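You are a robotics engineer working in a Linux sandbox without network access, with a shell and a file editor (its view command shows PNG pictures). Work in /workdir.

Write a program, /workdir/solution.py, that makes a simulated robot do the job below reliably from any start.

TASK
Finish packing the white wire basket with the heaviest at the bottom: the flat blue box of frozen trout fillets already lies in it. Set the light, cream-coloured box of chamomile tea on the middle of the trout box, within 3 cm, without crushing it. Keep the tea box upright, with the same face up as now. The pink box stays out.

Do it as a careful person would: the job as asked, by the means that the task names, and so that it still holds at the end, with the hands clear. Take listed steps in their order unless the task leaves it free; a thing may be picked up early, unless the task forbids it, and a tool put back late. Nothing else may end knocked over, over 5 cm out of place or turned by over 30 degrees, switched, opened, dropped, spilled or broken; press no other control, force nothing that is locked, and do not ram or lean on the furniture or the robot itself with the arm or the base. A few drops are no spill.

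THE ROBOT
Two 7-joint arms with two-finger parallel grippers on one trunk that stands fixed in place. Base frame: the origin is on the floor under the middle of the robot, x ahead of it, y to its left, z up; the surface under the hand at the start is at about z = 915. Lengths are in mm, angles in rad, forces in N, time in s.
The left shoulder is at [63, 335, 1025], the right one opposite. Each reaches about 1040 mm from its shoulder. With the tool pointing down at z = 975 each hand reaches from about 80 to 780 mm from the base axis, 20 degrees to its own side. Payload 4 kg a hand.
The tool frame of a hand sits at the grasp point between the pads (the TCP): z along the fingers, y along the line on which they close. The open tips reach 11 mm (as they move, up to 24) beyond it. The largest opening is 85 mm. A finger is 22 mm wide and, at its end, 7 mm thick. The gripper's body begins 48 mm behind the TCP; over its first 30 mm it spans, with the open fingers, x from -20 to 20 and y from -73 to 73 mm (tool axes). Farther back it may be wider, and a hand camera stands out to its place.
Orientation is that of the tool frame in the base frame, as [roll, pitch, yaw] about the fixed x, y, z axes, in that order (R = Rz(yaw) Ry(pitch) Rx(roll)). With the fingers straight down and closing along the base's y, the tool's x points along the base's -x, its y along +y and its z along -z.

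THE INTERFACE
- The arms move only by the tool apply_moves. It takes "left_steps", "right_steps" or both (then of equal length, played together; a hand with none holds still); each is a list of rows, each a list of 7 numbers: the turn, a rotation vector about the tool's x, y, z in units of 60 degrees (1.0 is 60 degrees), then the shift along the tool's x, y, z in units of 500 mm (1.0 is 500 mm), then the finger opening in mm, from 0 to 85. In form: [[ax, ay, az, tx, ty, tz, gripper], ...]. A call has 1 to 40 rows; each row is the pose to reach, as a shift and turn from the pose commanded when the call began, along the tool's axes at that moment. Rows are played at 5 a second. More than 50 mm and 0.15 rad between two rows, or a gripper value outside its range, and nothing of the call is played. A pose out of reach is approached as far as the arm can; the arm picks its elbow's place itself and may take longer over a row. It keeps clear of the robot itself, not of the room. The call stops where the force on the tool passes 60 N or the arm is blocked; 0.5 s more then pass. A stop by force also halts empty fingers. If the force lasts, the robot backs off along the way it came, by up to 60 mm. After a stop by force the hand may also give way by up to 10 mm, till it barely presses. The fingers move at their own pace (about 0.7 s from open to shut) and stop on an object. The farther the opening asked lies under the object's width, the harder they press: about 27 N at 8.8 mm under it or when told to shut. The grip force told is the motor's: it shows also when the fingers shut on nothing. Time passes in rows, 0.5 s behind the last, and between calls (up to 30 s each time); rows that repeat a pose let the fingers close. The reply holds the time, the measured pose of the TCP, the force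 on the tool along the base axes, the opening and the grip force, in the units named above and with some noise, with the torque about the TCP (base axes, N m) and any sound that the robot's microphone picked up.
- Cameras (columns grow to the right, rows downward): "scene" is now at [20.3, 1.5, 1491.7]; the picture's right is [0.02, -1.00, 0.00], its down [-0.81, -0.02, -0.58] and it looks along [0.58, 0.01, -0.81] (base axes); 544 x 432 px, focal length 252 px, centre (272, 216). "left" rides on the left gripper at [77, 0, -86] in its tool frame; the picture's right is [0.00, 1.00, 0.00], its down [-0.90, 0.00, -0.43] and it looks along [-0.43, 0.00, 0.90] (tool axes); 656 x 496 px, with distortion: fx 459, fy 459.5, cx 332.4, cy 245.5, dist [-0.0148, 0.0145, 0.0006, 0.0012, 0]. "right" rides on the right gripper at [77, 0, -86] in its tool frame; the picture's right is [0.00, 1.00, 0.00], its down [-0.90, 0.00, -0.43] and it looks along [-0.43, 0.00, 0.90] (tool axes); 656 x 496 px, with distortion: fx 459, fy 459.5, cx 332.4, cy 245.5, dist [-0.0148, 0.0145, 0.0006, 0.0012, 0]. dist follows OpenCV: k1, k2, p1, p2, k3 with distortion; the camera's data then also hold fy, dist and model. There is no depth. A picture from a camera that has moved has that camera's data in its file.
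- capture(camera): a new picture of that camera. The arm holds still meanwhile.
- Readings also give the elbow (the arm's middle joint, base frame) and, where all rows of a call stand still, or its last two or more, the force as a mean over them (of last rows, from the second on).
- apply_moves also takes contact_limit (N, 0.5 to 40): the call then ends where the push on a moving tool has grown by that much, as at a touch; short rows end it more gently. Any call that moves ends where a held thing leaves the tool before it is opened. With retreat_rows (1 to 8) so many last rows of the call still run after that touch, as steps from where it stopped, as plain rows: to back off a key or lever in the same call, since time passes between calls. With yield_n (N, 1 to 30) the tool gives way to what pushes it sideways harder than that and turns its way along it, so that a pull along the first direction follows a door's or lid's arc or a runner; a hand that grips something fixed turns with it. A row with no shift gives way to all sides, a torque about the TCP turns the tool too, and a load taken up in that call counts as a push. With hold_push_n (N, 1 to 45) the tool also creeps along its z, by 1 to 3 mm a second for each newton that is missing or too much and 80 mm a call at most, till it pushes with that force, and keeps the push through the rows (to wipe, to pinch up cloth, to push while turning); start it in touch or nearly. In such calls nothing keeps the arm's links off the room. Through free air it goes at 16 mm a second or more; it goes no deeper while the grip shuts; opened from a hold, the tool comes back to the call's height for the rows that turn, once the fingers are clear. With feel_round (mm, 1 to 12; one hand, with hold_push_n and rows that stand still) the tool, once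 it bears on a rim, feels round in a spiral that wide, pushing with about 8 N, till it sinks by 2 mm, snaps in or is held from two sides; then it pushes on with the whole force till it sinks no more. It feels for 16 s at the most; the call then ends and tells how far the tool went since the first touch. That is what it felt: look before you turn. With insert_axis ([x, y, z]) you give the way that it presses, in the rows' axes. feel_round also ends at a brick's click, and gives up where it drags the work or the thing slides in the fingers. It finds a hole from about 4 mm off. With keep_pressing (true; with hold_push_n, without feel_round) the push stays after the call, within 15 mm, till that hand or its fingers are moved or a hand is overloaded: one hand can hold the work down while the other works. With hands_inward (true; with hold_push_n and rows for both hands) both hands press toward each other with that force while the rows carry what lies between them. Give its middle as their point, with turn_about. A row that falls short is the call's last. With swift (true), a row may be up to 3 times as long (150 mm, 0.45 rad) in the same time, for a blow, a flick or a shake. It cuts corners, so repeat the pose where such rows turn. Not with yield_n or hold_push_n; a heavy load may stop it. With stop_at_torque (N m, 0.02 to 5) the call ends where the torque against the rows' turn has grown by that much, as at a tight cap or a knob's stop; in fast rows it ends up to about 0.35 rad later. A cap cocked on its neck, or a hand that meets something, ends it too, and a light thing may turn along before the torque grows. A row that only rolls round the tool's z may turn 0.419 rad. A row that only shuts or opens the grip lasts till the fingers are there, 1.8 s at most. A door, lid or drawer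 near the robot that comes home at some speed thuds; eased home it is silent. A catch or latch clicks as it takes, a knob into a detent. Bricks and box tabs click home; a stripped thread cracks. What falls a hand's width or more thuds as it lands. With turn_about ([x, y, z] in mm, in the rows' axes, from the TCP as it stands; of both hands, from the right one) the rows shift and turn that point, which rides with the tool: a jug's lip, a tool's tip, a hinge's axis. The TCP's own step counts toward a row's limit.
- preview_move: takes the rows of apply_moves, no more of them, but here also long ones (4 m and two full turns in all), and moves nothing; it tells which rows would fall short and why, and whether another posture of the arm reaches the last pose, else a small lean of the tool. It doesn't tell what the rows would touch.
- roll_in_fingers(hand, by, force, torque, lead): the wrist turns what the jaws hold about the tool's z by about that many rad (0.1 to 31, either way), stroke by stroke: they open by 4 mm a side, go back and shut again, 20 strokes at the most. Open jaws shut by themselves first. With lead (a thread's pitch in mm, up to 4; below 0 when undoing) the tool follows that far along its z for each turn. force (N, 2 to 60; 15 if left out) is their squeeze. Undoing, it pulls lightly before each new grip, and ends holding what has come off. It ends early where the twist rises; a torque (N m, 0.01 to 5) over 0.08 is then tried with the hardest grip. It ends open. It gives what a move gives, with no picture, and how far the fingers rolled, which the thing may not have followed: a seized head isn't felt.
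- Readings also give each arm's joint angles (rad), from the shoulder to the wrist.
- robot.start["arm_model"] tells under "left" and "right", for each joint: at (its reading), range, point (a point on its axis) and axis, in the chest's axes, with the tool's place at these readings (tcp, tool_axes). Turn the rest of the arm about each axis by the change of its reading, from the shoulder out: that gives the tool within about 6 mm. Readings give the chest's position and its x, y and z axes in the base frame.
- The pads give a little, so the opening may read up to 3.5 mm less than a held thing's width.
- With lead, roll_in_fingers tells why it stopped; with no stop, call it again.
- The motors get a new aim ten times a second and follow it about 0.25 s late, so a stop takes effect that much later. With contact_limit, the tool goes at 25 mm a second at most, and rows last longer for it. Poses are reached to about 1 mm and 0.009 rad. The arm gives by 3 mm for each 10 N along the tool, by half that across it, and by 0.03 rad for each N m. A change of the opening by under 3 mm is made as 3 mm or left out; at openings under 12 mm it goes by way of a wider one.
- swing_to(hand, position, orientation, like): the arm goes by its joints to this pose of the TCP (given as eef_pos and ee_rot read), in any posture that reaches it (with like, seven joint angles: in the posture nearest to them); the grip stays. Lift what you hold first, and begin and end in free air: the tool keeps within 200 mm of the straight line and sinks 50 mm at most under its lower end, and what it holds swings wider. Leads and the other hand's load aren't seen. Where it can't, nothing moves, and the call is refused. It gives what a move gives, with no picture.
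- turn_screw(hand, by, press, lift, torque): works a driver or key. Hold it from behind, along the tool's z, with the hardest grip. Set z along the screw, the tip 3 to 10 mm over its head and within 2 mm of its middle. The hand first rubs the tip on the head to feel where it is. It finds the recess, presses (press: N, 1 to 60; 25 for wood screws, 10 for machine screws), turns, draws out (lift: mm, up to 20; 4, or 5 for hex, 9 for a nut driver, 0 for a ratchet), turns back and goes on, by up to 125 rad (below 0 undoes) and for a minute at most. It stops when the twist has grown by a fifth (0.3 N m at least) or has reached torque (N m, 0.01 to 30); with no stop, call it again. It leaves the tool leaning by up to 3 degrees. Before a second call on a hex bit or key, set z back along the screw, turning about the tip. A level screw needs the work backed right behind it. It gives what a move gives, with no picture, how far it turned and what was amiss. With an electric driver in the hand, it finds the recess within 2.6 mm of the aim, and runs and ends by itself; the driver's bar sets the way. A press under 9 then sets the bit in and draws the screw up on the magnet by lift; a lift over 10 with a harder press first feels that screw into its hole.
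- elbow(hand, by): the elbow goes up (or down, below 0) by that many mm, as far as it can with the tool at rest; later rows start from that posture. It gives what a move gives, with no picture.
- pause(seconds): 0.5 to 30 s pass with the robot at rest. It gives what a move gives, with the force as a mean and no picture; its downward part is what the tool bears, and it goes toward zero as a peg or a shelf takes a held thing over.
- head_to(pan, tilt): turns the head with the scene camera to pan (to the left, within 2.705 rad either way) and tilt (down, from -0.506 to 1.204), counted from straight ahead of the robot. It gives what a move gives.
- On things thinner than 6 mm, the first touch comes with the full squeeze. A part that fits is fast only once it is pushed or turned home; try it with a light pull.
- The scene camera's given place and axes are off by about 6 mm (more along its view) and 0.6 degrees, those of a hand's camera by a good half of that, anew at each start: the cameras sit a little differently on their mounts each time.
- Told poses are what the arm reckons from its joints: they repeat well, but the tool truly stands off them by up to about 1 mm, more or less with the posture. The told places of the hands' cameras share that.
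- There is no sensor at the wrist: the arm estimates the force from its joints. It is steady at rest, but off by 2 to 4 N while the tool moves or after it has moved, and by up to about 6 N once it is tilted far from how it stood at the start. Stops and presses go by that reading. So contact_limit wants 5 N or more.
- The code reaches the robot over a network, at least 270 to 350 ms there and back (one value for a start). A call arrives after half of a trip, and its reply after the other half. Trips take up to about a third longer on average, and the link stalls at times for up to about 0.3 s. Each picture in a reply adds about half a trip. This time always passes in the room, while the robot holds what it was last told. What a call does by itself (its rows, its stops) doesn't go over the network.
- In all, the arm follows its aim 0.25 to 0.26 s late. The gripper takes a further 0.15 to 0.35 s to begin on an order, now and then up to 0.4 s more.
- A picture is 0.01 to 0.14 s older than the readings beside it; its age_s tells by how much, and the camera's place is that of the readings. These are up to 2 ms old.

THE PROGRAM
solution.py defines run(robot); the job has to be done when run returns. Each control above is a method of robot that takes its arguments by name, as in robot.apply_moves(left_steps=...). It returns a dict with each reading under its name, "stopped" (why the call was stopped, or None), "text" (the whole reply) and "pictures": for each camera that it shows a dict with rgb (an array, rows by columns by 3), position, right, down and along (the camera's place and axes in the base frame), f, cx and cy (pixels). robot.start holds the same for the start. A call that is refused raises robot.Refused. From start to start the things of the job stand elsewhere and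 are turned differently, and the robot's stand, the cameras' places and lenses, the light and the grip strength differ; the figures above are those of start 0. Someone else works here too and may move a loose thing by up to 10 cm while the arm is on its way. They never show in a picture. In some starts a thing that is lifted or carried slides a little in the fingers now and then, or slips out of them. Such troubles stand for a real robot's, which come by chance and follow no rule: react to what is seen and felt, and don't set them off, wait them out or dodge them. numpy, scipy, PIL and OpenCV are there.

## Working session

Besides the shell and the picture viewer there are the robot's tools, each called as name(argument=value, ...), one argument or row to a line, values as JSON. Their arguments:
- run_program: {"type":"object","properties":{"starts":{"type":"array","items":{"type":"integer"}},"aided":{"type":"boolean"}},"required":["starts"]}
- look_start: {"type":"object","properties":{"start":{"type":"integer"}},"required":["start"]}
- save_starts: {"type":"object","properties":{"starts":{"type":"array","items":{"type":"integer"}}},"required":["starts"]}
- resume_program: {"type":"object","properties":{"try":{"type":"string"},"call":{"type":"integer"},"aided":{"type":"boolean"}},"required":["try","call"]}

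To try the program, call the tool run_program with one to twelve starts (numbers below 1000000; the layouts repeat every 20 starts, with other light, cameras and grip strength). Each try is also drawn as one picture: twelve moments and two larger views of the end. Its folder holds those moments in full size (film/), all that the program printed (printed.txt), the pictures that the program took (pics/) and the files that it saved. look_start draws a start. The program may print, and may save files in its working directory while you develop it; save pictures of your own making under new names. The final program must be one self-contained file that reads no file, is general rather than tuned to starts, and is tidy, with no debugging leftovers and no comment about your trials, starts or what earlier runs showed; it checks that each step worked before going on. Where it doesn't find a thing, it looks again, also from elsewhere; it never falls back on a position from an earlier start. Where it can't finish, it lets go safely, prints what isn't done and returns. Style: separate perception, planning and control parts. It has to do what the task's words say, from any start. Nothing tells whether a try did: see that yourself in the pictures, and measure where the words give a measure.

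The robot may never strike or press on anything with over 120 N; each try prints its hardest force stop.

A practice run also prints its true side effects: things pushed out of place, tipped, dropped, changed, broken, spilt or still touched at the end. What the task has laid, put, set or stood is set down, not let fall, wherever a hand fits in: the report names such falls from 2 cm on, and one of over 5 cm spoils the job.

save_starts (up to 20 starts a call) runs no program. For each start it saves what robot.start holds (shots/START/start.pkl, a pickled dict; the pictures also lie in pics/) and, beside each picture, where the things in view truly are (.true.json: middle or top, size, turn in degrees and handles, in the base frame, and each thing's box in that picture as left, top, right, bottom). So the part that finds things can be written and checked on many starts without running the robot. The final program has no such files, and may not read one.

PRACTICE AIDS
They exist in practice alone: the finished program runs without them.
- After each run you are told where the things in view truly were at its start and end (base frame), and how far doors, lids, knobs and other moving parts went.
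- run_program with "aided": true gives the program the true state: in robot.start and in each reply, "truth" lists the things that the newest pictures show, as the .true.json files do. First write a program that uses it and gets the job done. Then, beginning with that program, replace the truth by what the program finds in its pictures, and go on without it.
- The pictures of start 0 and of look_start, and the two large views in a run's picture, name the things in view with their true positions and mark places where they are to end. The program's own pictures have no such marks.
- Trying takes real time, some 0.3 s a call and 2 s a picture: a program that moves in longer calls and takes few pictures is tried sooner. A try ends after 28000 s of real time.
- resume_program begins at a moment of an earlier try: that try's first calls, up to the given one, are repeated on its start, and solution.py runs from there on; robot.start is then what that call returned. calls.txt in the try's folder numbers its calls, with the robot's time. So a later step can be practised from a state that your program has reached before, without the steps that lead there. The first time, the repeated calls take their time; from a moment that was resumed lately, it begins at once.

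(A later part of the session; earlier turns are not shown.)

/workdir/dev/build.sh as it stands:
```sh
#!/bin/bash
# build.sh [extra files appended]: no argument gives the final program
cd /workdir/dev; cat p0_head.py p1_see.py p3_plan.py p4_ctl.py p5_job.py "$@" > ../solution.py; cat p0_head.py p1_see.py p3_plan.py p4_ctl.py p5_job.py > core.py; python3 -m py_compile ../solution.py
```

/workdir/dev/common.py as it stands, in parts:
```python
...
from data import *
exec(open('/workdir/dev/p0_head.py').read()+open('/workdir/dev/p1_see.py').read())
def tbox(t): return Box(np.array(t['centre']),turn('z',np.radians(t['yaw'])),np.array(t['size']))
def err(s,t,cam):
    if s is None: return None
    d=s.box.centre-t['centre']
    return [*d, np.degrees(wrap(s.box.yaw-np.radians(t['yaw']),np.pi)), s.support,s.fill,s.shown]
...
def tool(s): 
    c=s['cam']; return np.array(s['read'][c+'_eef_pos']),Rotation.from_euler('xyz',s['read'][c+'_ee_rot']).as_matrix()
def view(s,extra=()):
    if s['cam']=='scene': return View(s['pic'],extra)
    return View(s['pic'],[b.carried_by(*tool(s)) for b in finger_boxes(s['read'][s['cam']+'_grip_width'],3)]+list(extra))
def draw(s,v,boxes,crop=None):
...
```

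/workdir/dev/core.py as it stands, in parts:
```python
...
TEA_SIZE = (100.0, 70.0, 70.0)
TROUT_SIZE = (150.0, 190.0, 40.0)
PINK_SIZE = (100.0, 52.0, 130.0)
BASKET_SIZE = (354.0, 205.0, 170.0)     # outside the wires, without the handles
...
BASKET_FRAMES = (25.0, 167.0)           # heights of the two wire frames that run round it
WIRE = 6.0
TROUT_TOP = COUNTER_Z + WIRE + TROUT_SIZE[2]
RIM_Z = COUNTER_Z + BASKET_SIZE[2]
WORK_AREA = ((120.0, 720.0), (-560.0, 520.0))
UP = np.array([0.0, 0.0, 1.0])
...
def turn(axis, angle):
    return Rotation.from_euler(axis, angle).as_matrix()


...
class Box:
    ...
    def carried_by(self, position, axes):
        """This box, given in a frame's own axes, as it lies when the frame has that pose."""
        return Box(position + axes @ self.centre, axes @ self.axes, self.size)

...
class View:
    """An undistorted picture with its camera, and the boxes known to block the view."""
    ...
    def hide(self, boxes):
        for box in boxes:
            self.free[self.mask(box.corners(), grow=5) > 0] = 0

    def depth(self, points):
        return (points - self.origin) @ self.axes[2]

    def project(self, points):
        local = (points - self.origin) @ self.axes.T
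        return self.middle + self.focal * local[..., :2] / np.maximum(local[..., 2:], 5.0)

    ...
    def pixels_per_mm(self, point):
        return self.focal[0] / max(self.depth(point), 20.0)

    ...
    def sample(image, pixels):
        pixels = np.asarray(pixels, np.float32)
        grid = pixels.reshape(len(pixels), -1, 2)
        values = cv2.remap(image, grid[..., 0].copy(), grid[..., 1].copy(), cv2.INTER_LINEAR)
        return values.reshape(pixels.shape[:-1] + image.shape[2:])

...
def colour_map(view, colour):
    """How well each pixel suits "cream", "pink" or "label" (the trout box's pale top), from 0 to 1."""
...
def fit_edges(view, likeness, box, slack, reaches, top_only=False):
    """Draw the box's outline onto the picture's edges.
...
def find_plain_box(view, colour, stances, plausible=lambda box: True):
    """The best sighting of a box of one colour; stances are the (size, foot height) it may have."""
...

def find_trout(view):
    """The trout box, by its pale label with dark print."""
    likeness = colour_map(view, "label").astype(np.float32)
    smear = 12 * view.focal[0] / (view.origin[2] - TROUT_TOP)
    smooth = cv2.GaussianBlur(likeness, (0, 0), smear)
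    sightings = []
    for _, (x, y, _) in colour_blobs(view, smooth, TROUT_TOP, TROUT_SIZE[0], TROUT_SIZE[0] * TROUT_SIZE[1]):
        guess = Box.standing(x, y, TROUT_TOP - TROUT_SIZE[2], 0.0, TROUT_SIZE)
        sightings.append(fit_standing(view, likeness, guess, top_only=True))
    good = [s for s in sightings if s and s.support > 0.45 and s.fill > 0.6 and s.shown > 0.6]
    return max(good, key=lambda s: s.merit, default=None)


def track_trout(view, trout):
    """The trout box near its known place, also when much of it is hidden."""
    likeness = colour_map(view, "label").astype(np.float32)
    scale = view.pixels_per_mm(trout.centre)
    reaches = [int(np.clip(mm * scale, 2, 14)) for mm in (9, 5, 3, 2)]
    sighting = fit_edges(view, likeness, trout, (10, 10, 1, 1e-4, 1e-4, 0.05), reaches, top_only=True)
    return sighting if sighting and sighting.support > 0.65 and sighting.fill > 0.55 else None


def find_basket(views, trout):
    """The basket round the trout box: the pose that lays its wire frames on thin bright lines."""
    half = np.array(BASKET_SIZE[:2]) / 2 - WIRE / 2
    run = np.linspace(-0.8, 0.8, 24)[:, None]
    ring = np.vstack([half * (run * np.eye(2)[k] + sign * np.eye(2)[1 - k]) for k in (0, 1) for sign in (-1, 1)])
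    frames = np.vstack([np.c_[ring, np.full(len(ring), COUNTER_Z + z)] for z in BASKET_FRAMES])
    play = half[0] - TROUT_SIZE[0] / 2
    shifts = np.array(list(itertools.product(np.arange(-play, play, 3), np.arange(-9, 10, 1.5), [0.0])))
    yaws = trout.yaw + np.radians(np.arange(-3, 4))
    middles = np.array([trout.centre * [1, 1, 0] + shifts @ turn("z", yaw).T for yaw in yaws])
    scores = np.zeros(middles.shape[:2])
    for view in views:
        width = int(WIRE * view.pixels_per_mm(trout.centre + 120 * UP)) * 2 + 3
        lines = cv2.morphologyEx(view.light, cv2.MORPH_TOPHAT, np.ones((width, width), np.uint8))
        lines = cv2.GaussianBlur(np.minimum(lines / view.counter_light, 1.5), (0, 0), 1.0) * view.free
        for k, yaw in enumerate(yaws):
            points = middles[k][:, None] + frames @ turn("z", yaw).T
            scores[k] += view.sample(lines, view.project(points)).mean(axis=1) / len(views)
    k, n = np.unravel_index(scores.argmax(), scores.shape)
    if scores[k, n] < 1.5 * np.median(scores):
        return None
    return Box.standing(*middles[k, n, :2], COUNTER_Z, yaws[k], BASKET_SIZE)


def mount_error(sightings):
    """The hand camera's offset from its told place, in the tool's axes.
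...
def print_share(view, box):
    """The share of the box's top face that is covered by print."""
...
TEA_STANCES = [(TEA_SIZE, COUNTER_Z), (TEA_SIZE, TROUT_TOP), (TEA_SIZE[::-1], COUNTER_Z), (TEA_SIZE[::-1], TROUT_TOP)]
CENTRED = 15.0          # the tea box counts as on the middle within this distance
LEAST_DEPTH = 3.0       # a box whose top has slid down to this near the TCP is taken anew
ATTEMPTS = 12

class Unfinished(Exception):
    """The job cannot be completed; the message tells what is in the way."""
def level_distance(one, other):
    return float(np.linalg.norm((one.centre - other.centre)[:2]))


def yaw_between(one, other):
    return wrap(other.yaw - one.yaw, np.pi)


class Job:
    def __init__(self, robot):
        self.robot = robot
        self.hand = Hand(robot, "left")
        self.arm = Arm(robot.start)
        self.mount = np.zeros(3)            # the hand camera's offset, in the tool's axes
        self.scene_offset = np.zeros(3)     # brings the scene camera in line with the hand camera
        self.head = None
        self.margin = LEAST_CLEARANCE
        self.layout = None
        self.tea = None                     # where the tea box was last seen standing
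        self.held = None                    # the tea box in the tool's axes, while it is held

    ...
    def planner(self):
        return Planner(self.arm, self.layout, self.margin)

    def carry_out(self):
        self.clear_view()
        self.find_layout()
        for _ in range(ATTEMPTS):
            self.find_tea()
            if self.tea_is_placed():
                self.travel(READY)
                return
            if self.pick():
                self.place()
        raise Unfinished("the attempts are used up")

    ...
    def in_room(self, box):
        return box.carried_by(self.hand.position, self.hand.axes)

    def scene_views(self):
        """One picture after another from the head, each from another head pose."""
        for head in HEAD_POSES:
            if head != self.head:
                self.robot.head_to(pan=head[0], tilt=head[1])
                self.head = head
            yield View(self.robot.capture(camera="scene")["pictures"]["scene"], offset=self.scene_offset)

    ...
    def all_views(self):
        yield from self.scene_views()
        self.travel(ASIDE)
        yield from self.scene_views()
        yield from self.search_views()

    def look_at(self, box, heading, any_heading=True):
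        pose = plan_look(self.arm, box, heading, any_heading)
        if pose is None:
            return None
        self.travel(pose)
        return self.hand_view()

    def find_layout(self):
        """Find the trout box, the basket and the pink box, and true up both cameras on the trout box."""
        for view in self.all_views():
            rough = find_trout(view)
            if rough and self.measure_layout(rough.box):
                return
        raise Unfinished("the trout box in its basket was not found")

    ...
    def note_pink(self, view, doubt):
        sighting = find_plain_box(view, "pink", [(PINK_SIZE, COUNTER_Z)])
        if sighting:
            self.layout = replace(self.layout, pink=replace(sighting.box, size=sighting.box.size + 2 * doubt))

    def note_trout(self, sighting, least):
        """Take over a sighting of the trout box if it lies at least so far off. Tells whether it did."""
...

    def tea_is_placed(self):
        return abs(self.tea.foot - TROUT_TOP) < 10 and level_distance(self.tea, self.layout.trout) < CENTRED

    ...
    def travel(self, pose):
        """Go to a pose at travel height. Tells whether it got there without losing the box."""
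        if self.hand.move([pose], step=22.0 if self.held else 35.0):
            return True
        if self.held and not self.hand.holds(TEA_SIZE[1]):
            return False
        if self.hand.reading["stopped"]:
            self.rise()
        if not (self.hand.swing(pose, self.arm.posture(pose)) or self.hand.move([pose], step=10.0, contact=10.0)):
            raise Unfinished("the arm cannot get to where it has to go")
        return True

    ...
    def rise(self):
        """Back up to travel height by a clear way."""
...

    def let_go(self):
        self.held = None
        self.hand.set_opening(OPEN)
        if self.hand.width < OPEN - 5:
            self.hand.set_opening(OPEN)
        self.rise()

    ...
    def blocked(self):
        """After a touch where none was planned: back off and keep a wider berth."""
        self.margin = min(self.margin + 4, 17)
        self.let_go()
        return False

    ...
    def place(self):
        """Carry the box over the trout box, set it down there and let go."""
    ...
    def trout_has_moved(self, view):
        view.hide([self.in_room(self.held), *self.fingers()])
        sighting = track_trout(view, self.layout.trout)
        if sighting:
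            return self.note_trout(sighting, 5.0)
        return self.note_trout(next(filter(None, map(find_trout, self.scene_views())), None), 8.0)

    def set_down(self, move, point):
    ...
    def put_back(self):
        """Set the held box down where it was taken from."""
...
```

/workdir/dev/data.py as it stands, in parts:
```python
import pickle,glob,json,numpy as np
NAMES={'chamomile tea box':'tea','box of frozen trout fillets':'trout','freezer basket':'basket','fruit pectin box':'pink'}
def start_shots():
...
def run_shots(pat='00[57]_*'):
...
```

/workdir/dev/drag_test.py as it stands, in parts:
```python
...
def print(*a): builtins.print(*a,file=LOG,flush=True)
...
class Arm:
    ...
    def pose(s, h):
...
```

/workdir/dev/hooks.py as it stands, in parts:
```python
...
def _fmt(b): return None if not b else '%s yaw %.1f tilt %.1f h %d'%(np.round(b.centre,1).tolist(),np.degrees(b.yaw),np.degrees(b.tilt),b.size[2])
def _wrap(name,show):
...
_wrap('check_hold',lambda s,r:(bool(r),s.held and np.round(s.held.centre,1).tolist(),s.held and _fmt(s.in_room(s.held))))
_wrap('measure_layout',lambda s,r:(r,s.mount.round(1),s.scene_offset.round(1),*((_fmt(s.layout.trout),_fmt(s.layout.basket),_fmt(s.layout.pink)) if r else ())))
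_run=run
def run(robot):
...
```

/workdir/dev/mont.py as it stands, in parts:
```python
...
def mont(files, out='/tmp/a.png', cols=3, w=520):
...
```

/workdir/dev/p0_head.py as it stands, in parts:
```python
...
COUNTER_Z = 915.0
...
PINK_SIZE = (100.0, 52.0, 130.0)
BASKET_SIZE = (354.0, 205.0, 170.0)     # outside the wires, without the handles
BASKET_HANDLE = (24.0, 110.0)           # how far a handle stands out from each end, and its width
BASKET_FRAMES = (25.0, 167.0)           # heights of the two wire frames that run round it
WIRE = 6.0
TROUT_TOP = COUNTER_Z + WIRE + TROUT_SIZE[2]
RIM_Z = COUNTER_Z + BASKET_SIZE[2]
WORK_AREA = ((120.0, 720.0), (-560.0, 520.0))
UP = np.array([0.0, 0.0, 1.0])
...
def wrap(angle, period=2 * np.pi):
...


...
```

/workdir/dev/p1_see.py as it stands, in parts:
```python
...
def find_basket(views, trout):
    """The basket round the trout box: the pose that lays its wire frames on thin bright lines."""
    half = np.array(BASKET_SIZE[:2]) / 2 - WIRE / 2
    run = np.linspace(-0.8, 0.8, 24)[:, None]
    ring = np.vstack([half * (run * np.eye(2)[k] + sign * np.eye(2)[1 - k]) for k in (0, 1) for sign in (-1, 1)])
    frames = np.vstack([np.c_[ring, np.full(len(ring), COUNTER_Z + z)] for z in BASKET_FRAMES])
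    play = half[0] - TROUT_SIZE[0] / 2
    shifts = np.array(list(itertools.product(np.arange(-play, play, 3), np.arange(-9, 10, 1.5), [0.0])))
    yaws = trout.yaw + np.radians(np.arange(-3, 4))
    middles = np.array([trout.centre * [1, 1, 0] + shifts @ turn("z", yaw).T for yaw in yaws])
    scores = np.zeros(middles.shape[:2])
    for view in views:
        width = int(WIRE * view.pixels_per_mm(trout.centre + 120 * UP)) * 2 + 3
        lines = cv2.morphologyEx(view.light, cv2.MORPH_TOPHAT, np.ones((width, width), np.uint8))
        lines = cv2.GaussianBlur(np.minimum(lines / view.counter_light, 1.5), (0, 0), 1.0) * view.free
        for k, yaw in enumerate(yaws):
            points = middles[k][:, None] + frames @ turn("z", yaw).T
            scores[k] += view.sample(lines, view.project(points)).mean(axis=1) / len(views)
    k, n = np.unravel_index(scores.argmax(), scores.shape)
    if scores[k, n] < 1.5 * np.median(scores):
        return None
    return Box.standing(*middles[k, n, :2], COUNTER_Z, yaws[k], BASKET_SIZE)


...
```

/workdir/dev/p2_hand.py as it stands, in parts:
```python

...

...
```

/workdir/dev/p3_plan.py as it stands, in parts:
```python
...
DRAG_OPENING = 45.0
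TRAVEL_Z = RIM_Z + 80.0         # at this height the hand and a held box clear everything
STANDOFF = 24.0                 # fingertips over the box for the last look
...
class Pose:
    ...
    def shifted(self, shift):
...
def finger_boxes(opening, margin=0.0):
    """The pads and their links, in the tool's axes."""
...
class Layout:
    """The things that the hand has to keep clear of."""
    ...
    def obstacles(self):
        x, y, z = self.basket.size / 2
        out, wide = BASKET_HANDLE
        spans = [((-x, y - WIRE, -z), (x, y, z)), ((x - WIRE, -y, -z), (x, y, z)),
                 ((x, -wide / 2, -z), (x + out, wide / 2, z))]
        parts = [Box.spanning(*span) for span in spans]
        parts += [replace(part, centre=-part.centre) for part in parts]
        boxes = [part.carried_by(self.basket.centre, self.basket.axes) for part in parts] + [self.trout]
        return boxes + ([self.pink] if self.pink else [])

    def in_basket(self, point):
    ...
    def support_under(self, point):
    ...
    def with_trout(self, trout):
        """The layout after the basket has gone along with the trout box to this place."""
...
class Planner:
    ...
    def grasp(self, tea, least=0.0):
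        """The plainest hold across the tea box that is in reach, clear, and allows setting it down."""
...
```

```bash
cd /workdir/dev; cat > t4.py <<'E'
from common import *
S=run_shots('00[89]_*')
ims=[]
for s in S:
    if s['cam']!='scene': continue
    v=view(s); r=find_trout(v); t=s['truth']['trout']
    e=err(r,t,'scene')
    print(s['run'],s['tag'][-40:],e and np.round(e,2).tolist())
    if s['run'] in('009_37','009_26') and len(ims)<9: ims.append(draw(s,v,[r],crop=t['centre']))
mont(ims,cols=3,w=480)
E
python3 t4.py
```

```text
008_0 find_layout/all_views/scene_views [-3.13, 16.83, 1.73, -0.17, 0.58, 1.0, 1.0]
008_0 find_layout/g/measure_layout/scene_views [-2.99, 18.96, 1.41, 0.02, 0.54, 1.0, 1.0]
008_0 find_tea/all_views/scene_views [-2.94, 19.3, 1.21, 0.06, 0.54, 1.0, 1.0]
008_0 find_tea/all_views/scene_views [-3.12, 18.86, 1.47, -0.0, 0.54, 1.0, 1.0]
008_0 find_tea/all_views/scene_views None
009_2 find_layout/all_views/scene_views [5.23, -8.35, -0.22, -0.09, 0.95, 1.0, 1.0]
009_2 find_layout/g/measure_layout/scene_views [5.22, -8.39, -0.19, -0.08, 0.93, 1.0, 1.0]
009_2 find_tea/all_views/scene_views [5.21, -8.39, -0.2, -0.08, 0.93, 1.0, 1.0]
009_2 find_tea/all_views/scene_views None
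009_2 find_tea/all_views/scene_views None
009_26 find_layout/all_views/scene_views [-1.22, 6.13, 0.65, -0.23, 0.76, 1.0, 1.0]
009_26 find_layout/g/measure_layout/scene_views [-1.66, -7.08, 1.14, -0.29, 0.69, 1.0, 1.0]
009_26 find_tea/all_views/scene_views [-1.23, 6.14, 0.66, -0.24, 0.76, 1.0, 1.0]
009_26 find_tea/all_views/scene_views None
009_28 find_layout/all_views/scene_views [-0.79, -10.13, -0.14, -0.45, 0.9, 1.0, 1.0]
009_28 find_layout/g/measure_layout/scene_views [-0.88, -10.37, -0.01, -0.43, 0.96, 1.0, 1.0]
009_28 find_tea/all_views/scene_views [-0.87, -10.33, -0.03, -0.43, 0.94, 1.0, 1.0]
009_28 find_tea/all_views/scene_views None
009_28 find_tea/all_views/scene_views None
009_31 find_layout/all_views/scene_views [19.55, -0.32, 0.83, 0.04, 1.0, 1.0, 1.0]
009_31 find_layout/g/measure_layout/scene_views [19.56, -0.33, 0.84, 0.01, 1.0, 1.0, 1.0]
009_31 find_tea/all_views/scene_views [19.55, -0.33, 0.84, 0.03, 1.0, 1.0, 1.0]
009_31 find_tea/all_views/scene_views [19.6, -0.27, 0.82, 0.06, 1.0, 1.0, 1.0]
009_31 find_tea/all_views/scene_views None
009_36 find_layout/all_views/scene_views [-3.31, -14.86, -0.76, -0.31, 1.0, 1.0, 1.0]
009_36 find_layout/g/measure_layout/scene_views [-3.31, -14.84, -0.77, -0.32, 1.0, 1.0, 1.0]
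009_36 find_tea/all_views/scene_views [-3.3, -14.84, -0.78, -0.3, 1.0, 1.0, 1.0]
009_36 find_tea/all_views/scene_views [-3.32, -14.86, -0.76, -0.32, 1.0, 1.0, 1.0]
009_36 find_tea/all_views/scene_views None
009_37 find_layout/all_views/scene_views [5.03, -6.8, 0.42, -0.69, 0.58, 1.0, 1.0]
009_37 find_layout/g/measure_layout/scene_views [5.05, -6.76, 0.49, -0.6, 0.58, 1.0, 1.0]
009_37 find_layout/all_views/scene_views [5.76, 13.23, 0.76, -0.27, 0.79, 1.0, 1.0]
009_37 find_layout/g/measure_layout/scene_views [5.04, 9.27, 1.2, -0.34, 0.72, 1.0, 1.0]
009_37 find_tea/all_views/scene_views [5.04, 9.29, 1.21, -0.35, 0.72, 1.0, 1.0]
009_37 find_tea/all_views/scene_views [5.04, 9.36, 1.2, -0.35, 0.72, 1.0, 1.0]
009_37 find_tea/all_views/scene_views None
009_37 find_tea/all_views/scene_views None
```

View /tmp/a.png

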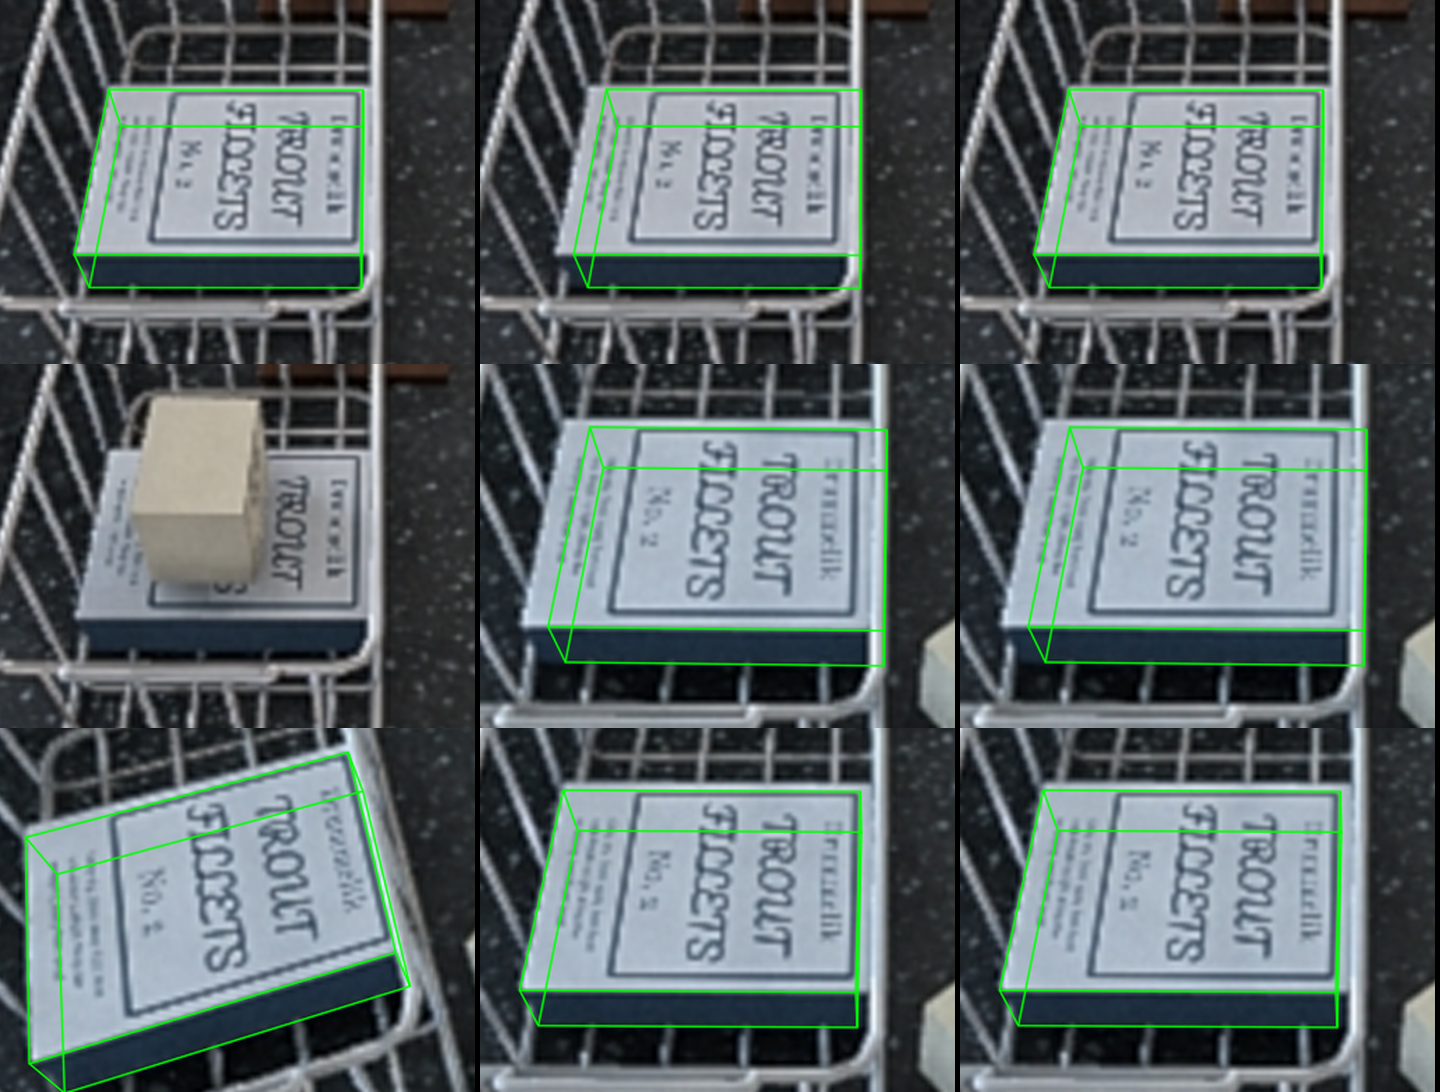

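```bash
cd /workdir/dev; cat > t5.py <<'E'
from common import *
S=[s for s in run_shots('009_start31') if 'measure_layout' in s['tag']]
print(S[0]['truth']['basket'])
ims=[]
for s in S:
    v=view(s)
    if s['cam']=='left': v.origin=v.origin+tool(s)[1]@[-2.6,.8,2.5]
    else: v.origin=v.origin+[-19,0,0]
    t=s['truth']['basket']; c=t['centre']
    im=s['pic']['rgb'].copy()
    half=np.array(BASKET_SIZE[:2])/2-3
    for z in BASKET_FRAMES:
        P=np.array([[c[0]+a*half[0],c[1]+b*half[1],915+z] for a,b in((1,1),(1,-1),(-1,-1),(-1,1),(1,1))])
        P=np.vstack([np.linspace(P[i],P[i+1],40) for i in range(4)])
        for u in v.project(P)[v.depth(P)>20]: cv2.circle(im,tuple(u.astype(int)),1,(0,255,0) if z<100 else (255,0,0),-1)
    ims.append(im)
mont(ims,cols=3,w=656)
E
python3 t5.py
```

```text
{'name': 'freezer basket', 'centre': [409.0, 200.0, 1000.0], 'size': [206.0, 392.0, 170.0], 'yaw': 90.0, 'tilt': 0, 'foot_top_z': [915.0, 1085.0]}
```

View /tmp/a.png

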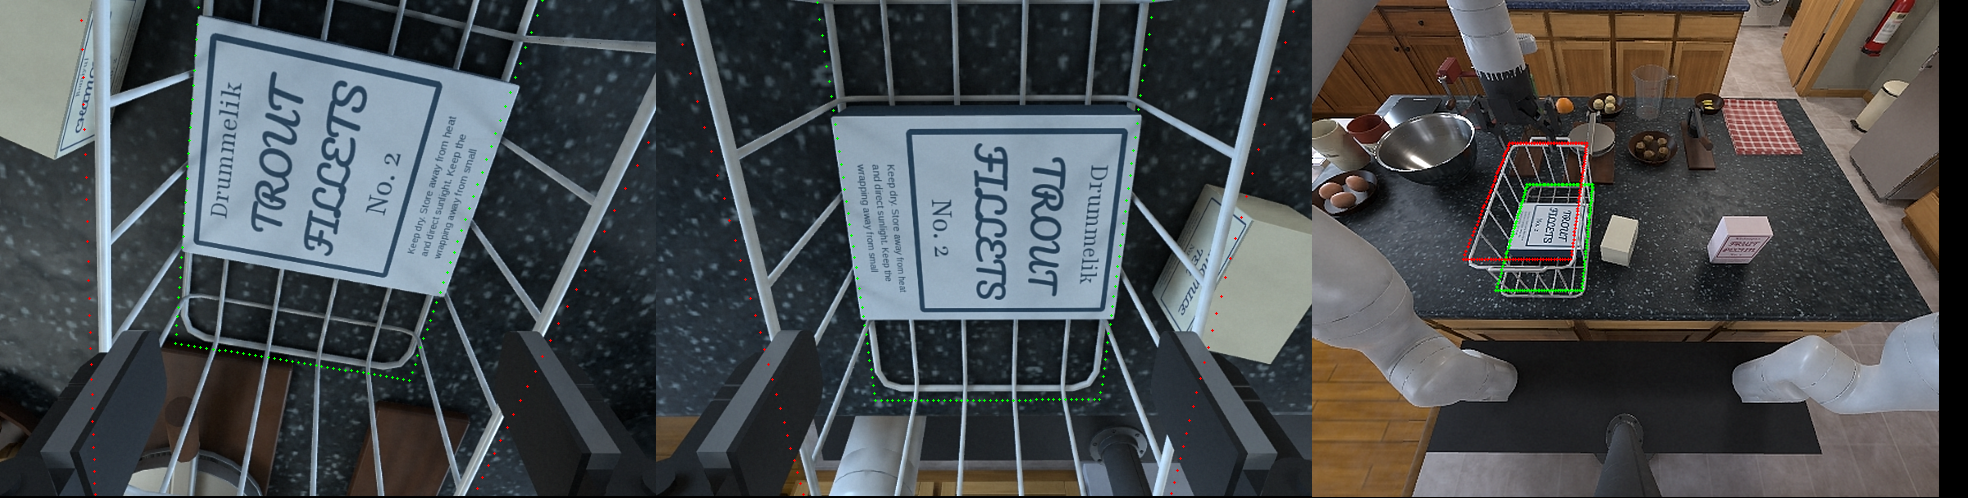

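```bash
cd /workdir/dev; cat > t6.py <<'E'
from common import *
import re
V=[]
for f in sorted(glob.glob('/workdir/runs/00[89]_*')):
    S=pickle.load(open(f+'/shots.pkl','rb')); m=S[-1]['mount']
    for s in S:
        if s['cam']!='left' or 'check_hold' in s['tag']: continue
        v=view(s); v.origin=v.origin+tool(s)[1]@m
        L=cv2.morphologyEx(v.light,cv2.MORPH_TOPHAT,np.ones((41,41),np.uint8)); L=cv2.GaussianBlur(np.minimum(L/v.counter_light,1.5),(0,0),3)*v.free
        V.append((v,L.astype(np.float32),np.array(s['truth']['trout']['centre'])))
print(len(V))
ims=[]
for axis,sg,rng,span in ((1,1,np.arange(80,115,.5),130),(1,-1,np.arange(80,115,.5),130),(0,1,np.arange(150,205,1.),70),(0,-1,np.arange(150,205,1.),70)):
    Z=np.arange(912,1092,1.); M=np.zeros((len(Z),len(rng))); N=M*0
    for v,L,c in V:
        P=np.zeros((len(Z),len(rng),20,3)); P[...,2]=Z[:,None,None]; P[...,axis]=c[axis]+sg*rng[None,:,None]; P[...,1-axis]=c[1-axis]+np.linspace(-span,span,20)
        u=v.project(P.reshape(len(Z),-1,3))
        M+=v.sample(L,u).reshape(len(Z),len(rng),-1).sum(2); N+=v.sample(v.free.astype(np.float32),u).reshape(len(Z),len(rng),-1).sum(2)
    M/=N+30
    for lo,hi in ((0,50),(120,180)):
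        i,j=np.unravel_index(M[lo:hi].argmax(),M[lo:hi].shape); print(axis,sg,'z',Z[lo+i],'half',rng[j],M[lo+i,j].round(2))
    ims.append(cv2.resize(np.dstack([np.clip(M[::-1]*200,0,255).astype(np.uint8)]*3),(400,304)))
mont(ims,cols=4,w=300)
E
python3 t6.py
```

```text
51
1 1 z 915.0 half 102.0 1.17
1 1 z 1065.0 half 102.5 1.29
1 -1 z 922.0 half 101.5 1.17
1 -1 z 1070.0 half 100.0 1.33
0 1 z 915.0 half 183.0 1.05
0 1 z 1035.0 half 201.0 0.47
0 -1 z 918.0 half 182.0 1.19
0 -1 z 1035.0 half 182.0 0.84
```

View /tmp/a.png

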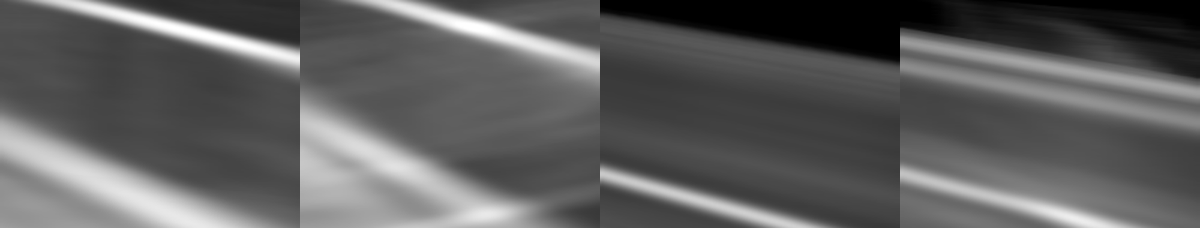

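```bash
cd /workdir/dev; python3 - <<'E'
s=open('p0_head.py').read()
s=s.replace('''BASKET_SIZE = (354.0, 205.0, 170.0)     # outside the wires, without the handles
BASKET_HANDLE = (24.0, 110.0)           # how far a handle stands out from each end, and its width
BASKET_FRAMES = (25.0, 167.0)           # heights of the two wire frames that run round it
''','''BASKET_SIZE = (366.0, 206.0, 158.0)     # outside the wires, without the handles
BASKET_HANDLE = (15.0, 110.0, 12.0)     # how far a handle stands out from its end, its width, its rise over the rim
''').replace('RIM_Z = COUNTER_Z + BASKET_SIZE[2]\n','')
open('p0_head.py','w').write(s)
s=open('p1_see.py').read()
s=s.replace("for z in BASKET_FRAMES])","for z in (WIRE / 2, BASKET_SIZE[2] - WIRE / 2)])")
open('p1_see.py','w').write(s)
E
cat > t5.py <<'E'
from common import *
ims=[]
for f in sorted(glob.glob('/workdir/runs/00[89]_*')):
    A=pickle.load(open(f+'/shots.pkl','rb')); m=A[-1]['mount']
    S=[s for s in A if 'measure_layout' in s['tag'] and s['cam']=='left'][:2]
    V=[view(s) for s in S]
    for v,s in zip(V,S): v.origin=v.origin+tool(s)[1]@m
    tr=find_trout(V[1]).box; t0=time.time(); b=find_basket(V,tr)
    print(f[-8:],b and (b.centre-S[0]['truth']['basket']['centre']).round(1),b and round(np.degrees(wrap(b.yaw,np.pi)),1),round(time.time()-t0,2))
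    if f.endswith('31'):
      for s in S+[s for s in A if s['cam']=='scene'][:1]:
        v=view(s); v.origin=v.origin+(tool(s)[1]@m if s['cam']=='left' else [-19,0,0])
        im=s['pic']['rgb'].copy(); half=np.array(BASKET_SIZE[:2])/2-3; c=b.centre
        for z in (3,155):
            P=np.array([[c[0]+a*half[0],c[1]+b_*half[1],915+z] for a,b_ in((1,1),(1,-1),(-1,-1),(-1,1),(1,1))])
            P=np.vstack([np.linspace(P[i],P[i+1],40) for i in range(4)])
            for u in v.project(P)[v.depth(P)>20]: cv2.circle(im,tuple(u.astype(int)),1,(0,255,0) if z<100 else (255,0,0),-1)
        ims.append(im if s['cam']=='left' else im[110:280,90:300])
mont(ims,cols=3,w=560)
E
python3 t5.py
```

```text
8_start0 [ 1.2 -0.5 -6. ] -1.3 0.11
9_start2 [ 2.9 -2.1 -6. ] 0.0 0.1
_start26 [ 2.4 -0.9 -6. ] 0.1 0.1
_start28 [ 1.4 -0.2 -6. ] 0.2 0.1
_start31 [ 1.7  0.2 -6. ] -0.1 0.12
_start36 [ 2.5 -1.2 -6. ] 0.5 0.1
_start37 [-2.8 -2.3 -6. ] -0.1 0.1
```

View /tmp/a.png

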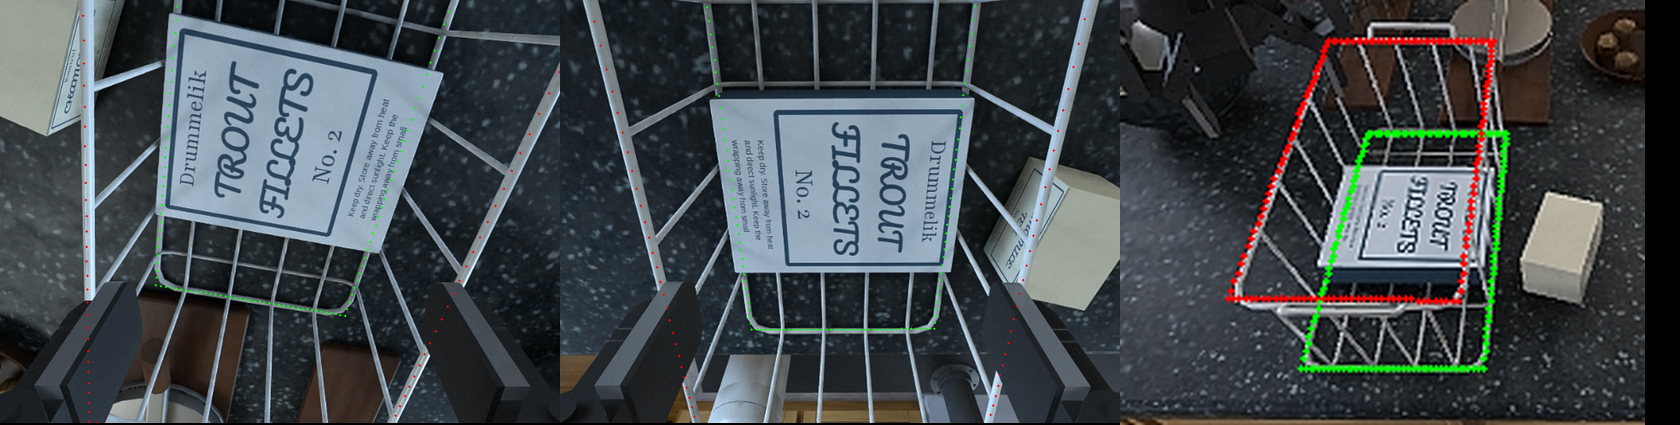

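```bash
cd /workdir/dev; cat > t7.py <<'E'
from common import *
S=[s for s in start_shots()+run_shots('00[5789]_*') if s['cam']=='scene' and 'tea' in s['truth'] and s['truth']['tea']['centre'][2]<960]
R=[]
for s in S:
    v=view(s); a=find_plain_box(v,'cream',[(TEA_SIZE,COUNTER_Z)]); b=find_plain_box(v,'pink',[(PINK_SIZE,COUNTER_Z)])
    if not(a and b): print('miss',s['run'],s['tag'],bool(a),bool(b)); continue
    ea,eb=err(a,s['truth']['tea'],0),err(b,s['truth']['pink'],0)
    R.append([*ea[:2],*eb[:2],*(np.array(eb[:2])-ea[:2]),eb[3],np.linalg.norm(np.array(s['truth']['tea']['centre'][:2])-s['truth']['pink']['centre'][:2])])
R=np.array(R); print(len(R)); print('mean',R.mean(0).round(1)); print('sd',R.std(0).round(1)); print('max',np.abs(R).max(0).round(1))
print(R[np.argsort(-np.abs(R[:,4:6]).max(1))[:8]].round(1))
E
python3 t7.py
```

```text
63
mean [  1.6   0.6   0.9  -0.8  -0.7  -1.4  -0.7 223. ]
sd [ 7.1  5.9  6.7  7.3  2.1  4.   2.6 52.1]
max [ 20.1  13.5  16.5  16.    5.8  10.7   5.3 295.7]
[[ 4.000e+00  3.700e+00  4.900e+00 -7.000e+00  9.000e-01 -1.070e+01
  -5.200e+00  2.879e+02]
 [ 4.200e+00 -7.000e-01  3.500e+00 -1.020e+01 -7.000e-01 -9.500e+00
  -4.900e+00  2.879e+02]
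 [ 4.500e+00 -1.000e+00  3.400e+00 -1.020e+01 -1.000e+00 -9.200e+00
  -4.900e+00  2.879e+02]
 [ 5.100e+00 -1.500e+00  3.800e+00 -1.070e+01 -1.200e+00 -9.200e+00
  -5.300e+00  2.879e+02]
 [ 5.000e+00 -1.500e+00  3.700e+00 -1.050e+01 -1.400e+00 -9.000e+00
  -5.200e+00  2.879e+02]
 [ 1.600e+00 -1.600e+00  3.700e+00 -1.040e+01  2.100e+00 -8.800e+00
  -5.200e+00  2.957e+02]
 [ 5.100e+00 -1.700e+00  3.600e+00 -1.040e+01 -1.500e+00 -8.800e+00
  -5.200e+00  2.879e+02]
 [-2.100e+00  1.260e+01 -2.100e+00  6.100e+00  1.000e-01 -6.500e+00
  -2.100e+00  2.780e+02]]
```

```bash
cd /workdir/dev; cat > t7.py <<'E'
from common import *
S=[s for s in start_shots()+run_shots('00[5789]_*') if s['cam']=='scene' and 'tea' in s['truth'] and s['truth']['tea']['centre'][2]<960]
ims=[];seen=set()
for s in S:
    v=view(s); b=find_plain_box(v,'pink',[(PINK_SIZE,COUNTER_Z)]); e=err(b,s['truth']['pink'],0)
    if abs(e[3])>3.5 and s['run'] not in seen:
        seen.add(s['run']); print(s['run'],np.round(e,2)); ims.append(draw(s,v,[b],crop=s['truth']['pink']['centre']))
print(s['truth']['pink'])
mont(ims[:8],cols=4,w=400)
E
python3 t7.py
```

```text
007_26 [ -0.42 -10.95   0.86  -4.98   0.81   1.     1.  ]
007_28 [-4.79  8.71 -0.84  4.12  0.74  1.    1.  ]
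007_29 [ 1.28  5.47 -1.1   3.66  0.83  0.99  1.  ]
007_37 [  3.85 -10.71   1.05  -5.29   0.75   0.99   1.  ]
009_26 [ -0.28 -11.12   0.86  -5.21   0.81   1.     1.  ]
009_28 [-4.63  8.27 -0.78  4.5   0.76  1.    1.  ]
009_37 [  3.46 -10.23   1.08  -4.87   0.76   0.99   1.  ]
{'name': 'fruit pectin box', 'centre': [350.0, -370.0, 980.0], 'size': [100.0, 52.0, 130.0], 'yaw': 90.0, 'tilt': 0, 'foot_top_z': [915.0, 1045.0]}
```

View /tmp/a.png

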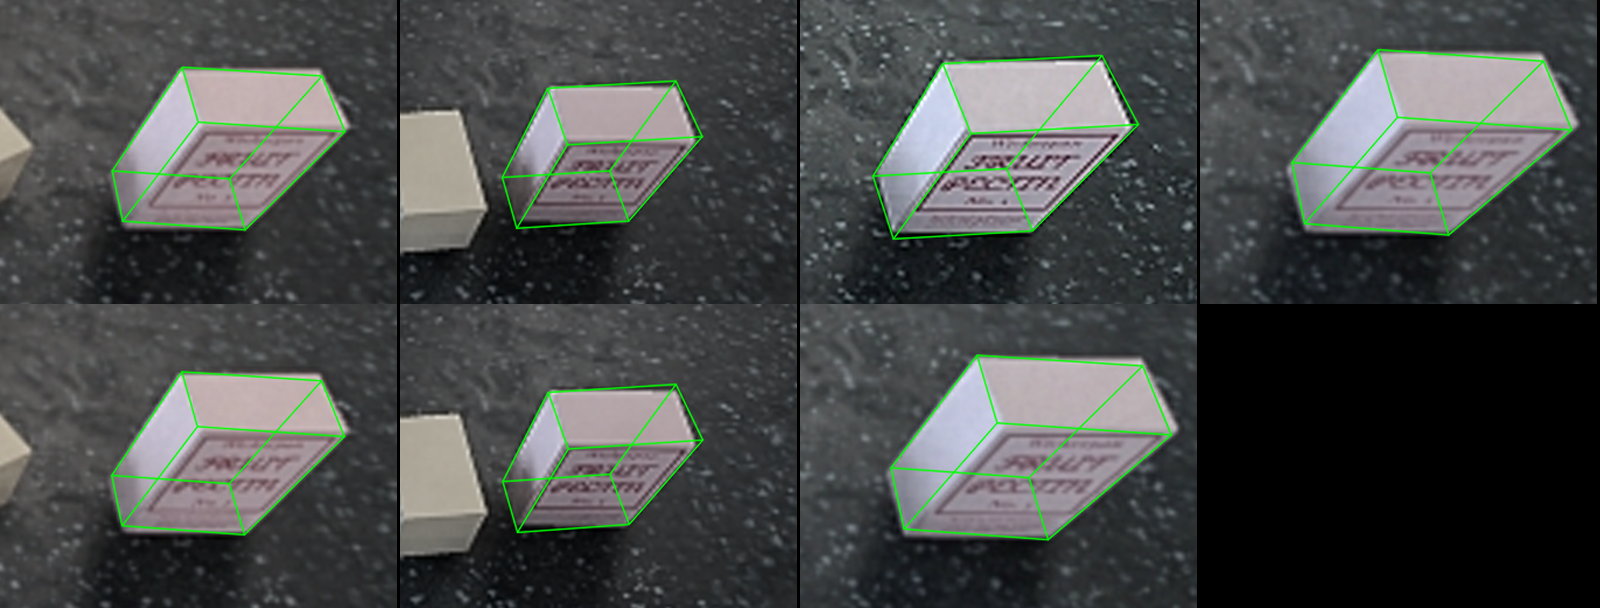

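```bash
cd /workdir/dev; python3 - <<'E'
s=open('p0_head.py').read()
s=s.replace("TROUT_TOP = COUNTER_Z + WIRE + TROUT_SIZE[2]\n","TROUT_TOP = COUNTER_Z + WIRE + TROUT_SIZE[2]\nBASKET_TOP = COUNTER_Z + BASKET_SIZE[2] + BASKET_HANDLE[2]\n")
open('p0_head.py','w').write(s)

s=open('p3_plan.py').read()
s=s.replace("TRAVEL_Z = RIM_Z + 80.0         #","TRAVEL_Z = BASKET_TOP + 80.0    #")
s=s.replace("out, wide = BASKET_HANDLE","out, wide, rise = BASKET_HANDLE").replace("((x, -wide / 2, -z), (x + out, wide / 2, z))]","((x - WIRE, -wide / 2, -z), (x + out, wide / 2, z + rise))]")
open('p3_plan.py','w').write(s)

s=open('p1_see.py').read()
a=s.index("def track_trout"); b=s.index("def find_basket")
s=s[:a]+'''def track_trout(view, trout):
    """The trout box near its known place, also when much of it is hidden."""
    likeness = colour_map(view, "label").astype(np.float32)
    scale = view.pixels_per_mm(trout.centre)
    reaches = [int(np.clip(mm * scale, 2, 14)) for mm in (9, 5, 3, 2)]
    best = None
    for shift in itertools.product((0, -12, 12, -24, 24), (0, -12, 12, -24, 24), [0]):
        sighting = fit_edges(view, likeness, trout.shifted(shift), (10, 10, 1, 1e-4, 1e-4, 0.05), reaches, top_only=True)
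        if sighting and (best is None or sighting.merit > best.merit + 0.05):
            best = sighting
        if best and best.support > 0.85:
            break
    return best if best and best.support > 0.7 and best.fill > 0.55 else None


'''+s[b:]
s=s.replace('''def find_trout(view):''','''def find_pink(view):
    return find_plain_box(view, "pink", [(PINK_SIZE, COUNTER_Z)])


def find_trout(view):''')
open('p1_see.py','w').write(s)

s=open('p5_job.py').read()
s=s.replace("CENTRED = 15.0 ","CENTRED = 20.0 ")
s=s.replace("ATTEMPTS = 12","FAR_DOUBT = 40.0        # a sighting from the head may be off by this much\nATTEMPTS = 12")
s=s.replace("        self.scene_offset = np.zeros(3)     # brings the scene camera in line with the hand camera\n","")
s=s.replace("        self.layout = None\n","        self.layout = None\n        self.layout_sure = False\n")
s=s.replace('''        self.find_layout()
        for _ in range(ATTEMPTS):
''','''        for _ in range(ATTEMPTS):
            if not self.layout_sure or self.trout_seen_elsewhere():
                self.find_layout()
''')
s=s.replace('["pictures"]["scene"], offset=self.scene_offset)','["pictures"]["scene"])')
a=s.index("    def find_layout"); b=s.index("    def tea_is_placed")
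s=s[:a]+'''    def trout_in(self, view):
        if self.tea:
            view.hide([self.tea])
        return find_trout(view)

    def find_layout(self):
        """Find the trout box from afar, then measure it and the basket from above."""
        for view in self.all_views():
            rough = self.trout_in(view)
            if rough and self.measure_layout(rough.box):
                self.layout_sure = True
                return
        raise Unfinished("the trout box in its basket was not found")

    def measure_layout(self, rough):
        """Look from two opposite headings, which also trues up the hand camera."""
        views, sightings = [], []
        for heading in wrap(rough.yaw, np.pi) + np.array([0.2, np.pi]):
            view = self.look_at(rough, heading, any_heading=False)
            sighting = view and self.trout_in(view)
            if not sighting:
                return False
            views.append(view)
            sightings.append((self.hand.axes, sighting.box))
        error = mount_error(sightings)
        if np.linalg.norm(error[:2]) > 13:
            return False
        self.mount = self.mount + error
        for view, (axes, _) in zip(views, sightings):
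            view.origin = view.origin + axes @ error
        trout = sightings[-1][1].shifted(self.hand.axes @ error)
        basket = find_basket(views, trout)
        if basket:
            self.layout = Layout(trout, basket, self.layout and self.layout.pink)
        return bool(basket)

    def trout_seen_elsewhere(self):
        return self.note_trout(self.trout_in(next(self.scene_views())), FAR_DOUBT)

    def note_trout(self, sighting, least):
        """Take over a sighting of the trout box if it lies at least so far off. Tells whether it did."""
        trout = self.layout.trout
        moved = bool(sighting) and max(level_distance(sighting.box, trout),
                                       trout.size[0] * abs(yaw_between(sighting.box, trout))) > least
        if moved:
            self.layout = self.layout.with_trout(sighting.box)
        return moved

    def note_pink(self, sighting, doubt, shift=0.0):
        if sighting:
            pink = replace(sighting.box.shifted(shift), size=sighting.box.size + 2 * doubt)
            self.layout = replace(self.layout, pink=pink)

    def tea_in(self, view):
        def supported(box):
            return abs(box.foot - self.layout.support_under(box.centre)) < 12

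        sighting = find_plain_box(view, "cream", TEA_STANCES, supported)
        return sighting and sighting.box

    def find_tea(self):
        """Find the tea box from afar, then measure it from above; that also trues up the pink box's place."""
        for view in self.all_views():
            seen, pink = self.tea_in(view), find_pink(view)
            self.note_pink(pink, 12.0)
            rough, self.tea = seen or self.tea, None
            close_view = rough and self.measure_tea(rough)
            if not close_view:
                continue
            if seen and level_distance(seen, self.tea) < 25:
                self.note_pink(pink, 5.0, (self.tea.centre - seen.centre) * [1, 1, 0])
            self.note_pink(find_pink(close_view), 2.0)
            if self.layout.in_basket(self.tea.centre):
                self.note_trout(self.trout_in(close_view), 0.0)
            return
        raise Unfinished("the tea box was not found standing on the counter or on the trout box")

    def measure_tea(self, rough):
        """Look down on the tea box. Returns the view if it shows it."""
        move = self.planner.grasp(rough) if rough.size[0] == TEA_SIZE[0] else None
        view = self.look_at(rough, move.pose.heading if move else self.hand.aim.heading)
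        self.tea = view and self.tea_in(view)
        if not self.tea:
            return None
        if self.tea.size[2] != TEA_SIZE[2] or print_share(view, self.tea) > 0.02:
            raise Unfinished("the tea box has fallen over")
        return view

'''+s[b:]
s=s.replace('''        self.margin = min(self.margin + 4, 17)
''','''        self.margin = min(self.margin + 4, 17)
        self.layout_sure = False
''').replace("back off and keep a wider berth.","back off, look anew and keep a wider berth.")
s=s.replace('''        return self.note_trout(next(filter(None, map(find_trout, self.scene_views())), None), 8.0)
''','''        return self.trout_seen_elsewhere()
''').replace('''        if sighting:
            return self.note_trout(sighting, 5.0)
        return self.trout_seen_elsewhere()
''','''        return self.note_trout(sighting, 6.0) if sighting else self.trout_seen_elsewhere()
''')
s=s.replace('''            self.rise()
        return self.put_back()
''','''            self.rise()
        self.layout_sure = False
        return self.put_back()
''')
s=s.replace('''    def let_go(self):
        self.held = None
''','''    def let_go(self):
        if self.held:
            self.tea, self.held = self.in_room(self.held), None
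''')
open('p5_job.py','w').write(s)
s=open('hooks.py').read()
s=s.replace("s.scene_offset.round(1),","").replace(",_fmt(s.layout.pink)) if r",") if r")
s=s.replace("_run=run","_wrap('find_tea',lambda s,r:('pink',_fmt(s.layout.pink),'trout',_fmt(s.layout.trout)))\n_wrap('trout_has_moved',lambda s,r:(r,_fmt(s.layout.trout)))\n_run=run")
open('hooks.py','w').write(s)
E
./build.sh hooks.py
cat > t8.py <<'E'
from data import *
import time
exec(open('/workdir/dev/core.py').read())
from mont import mont
def tool(s): return np.array(s['read']['left_eef_pos']),Rotation.from_euler('xyz',s['read']['left_ee_rot']).as_matrix()
def tbox(t): return Box(np.array(t['centre']),turn('z',np.radians(t['yaw'])),np.array(t['size']))
for s in run_shots('00[89]_*'):
    if s['tag']!='place/g/check_hold/hand_view': continue
    p,R=tool(s); v=View(s['pic'],offset=R@s['mount'])
    v.hide([tbox(s['truth']['tea'])]+[b.carried_by(p,R) for b in finger_boxes(69,3)])
    T=tbox(s['truth']['trout']); out=[]
    for sh in ((0,0),(15,0),(-15,10),(25,-25),(-30,-20),(60,0),(0,60),(-60,30)):
        t0=time.time(); r=track_trout(v,T.shifted([*sh,0]))
        out.append(r and (*(r.box.centre-T.centre)[:2].round().astype(int).tolist(),round(r.support,2)))
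    print(s['run'],out,round(time.time()-t0,2))
E
python3 t8.py
```

```text
008_0 [(0, -1, 1.0), (15, -1, 0.94), (-11, -1, 0.89), (25, -1, 0.87), (-11, -1, 0.89), (60, -1, 0.87), None, None] 0.06
009_2 [(1, -1, 1.0), (15, -1, 0.94), (-11, -1, 0.88), (25, -1, 0.88), (-11, -1, 0.88), (60, -1, 0.88), (1, 60, 0.8), None] 0.05
009_26 [(2, 0, 1.0), (15, 0, 0.97), (-10, 0, 0.88), (25, 1, 0.88), (-10, 0, 0.88), (60, 1, 0.91), (2, 60, 0.8), None] 0.01
009_28 [(0, 0, 1.0), (0, 0, 1.0), (-11, 0, 0.85), (0, 0, 1.0), (-11, 0, 0.85), None, None, None] 0.01
009_31 [(1, 0, 1.0), (15, 0, 0.94), (-11, 0, 0.88), (25, 0, 0.88), (-11, 0, 0.88), (60, 0, 0.88), None, None] 0.04
009_36 [(1, 0, 1.0), (15, 0, 0.94), (-11, 0, 0.88), (1, 0, 1.0), (-11, 0, 0.88), (48, 0, 0.92), None, None] 0.06
009_37 [(-1, -1, 1.0), (15, -1, 0.93), (-12, -1, 0.9), (25, -1, 0.9), (-12, -1, 0.9), (60, -1, 0.86), None, None] 0.11
009_37 [(-1, -1, 1.0), (15, -1, 0.94), (-12, -1, 0.88), (25, -1, 1.0), (-12, -1, 0.88), (60, -1, 0.97), None, None] 0.06
```

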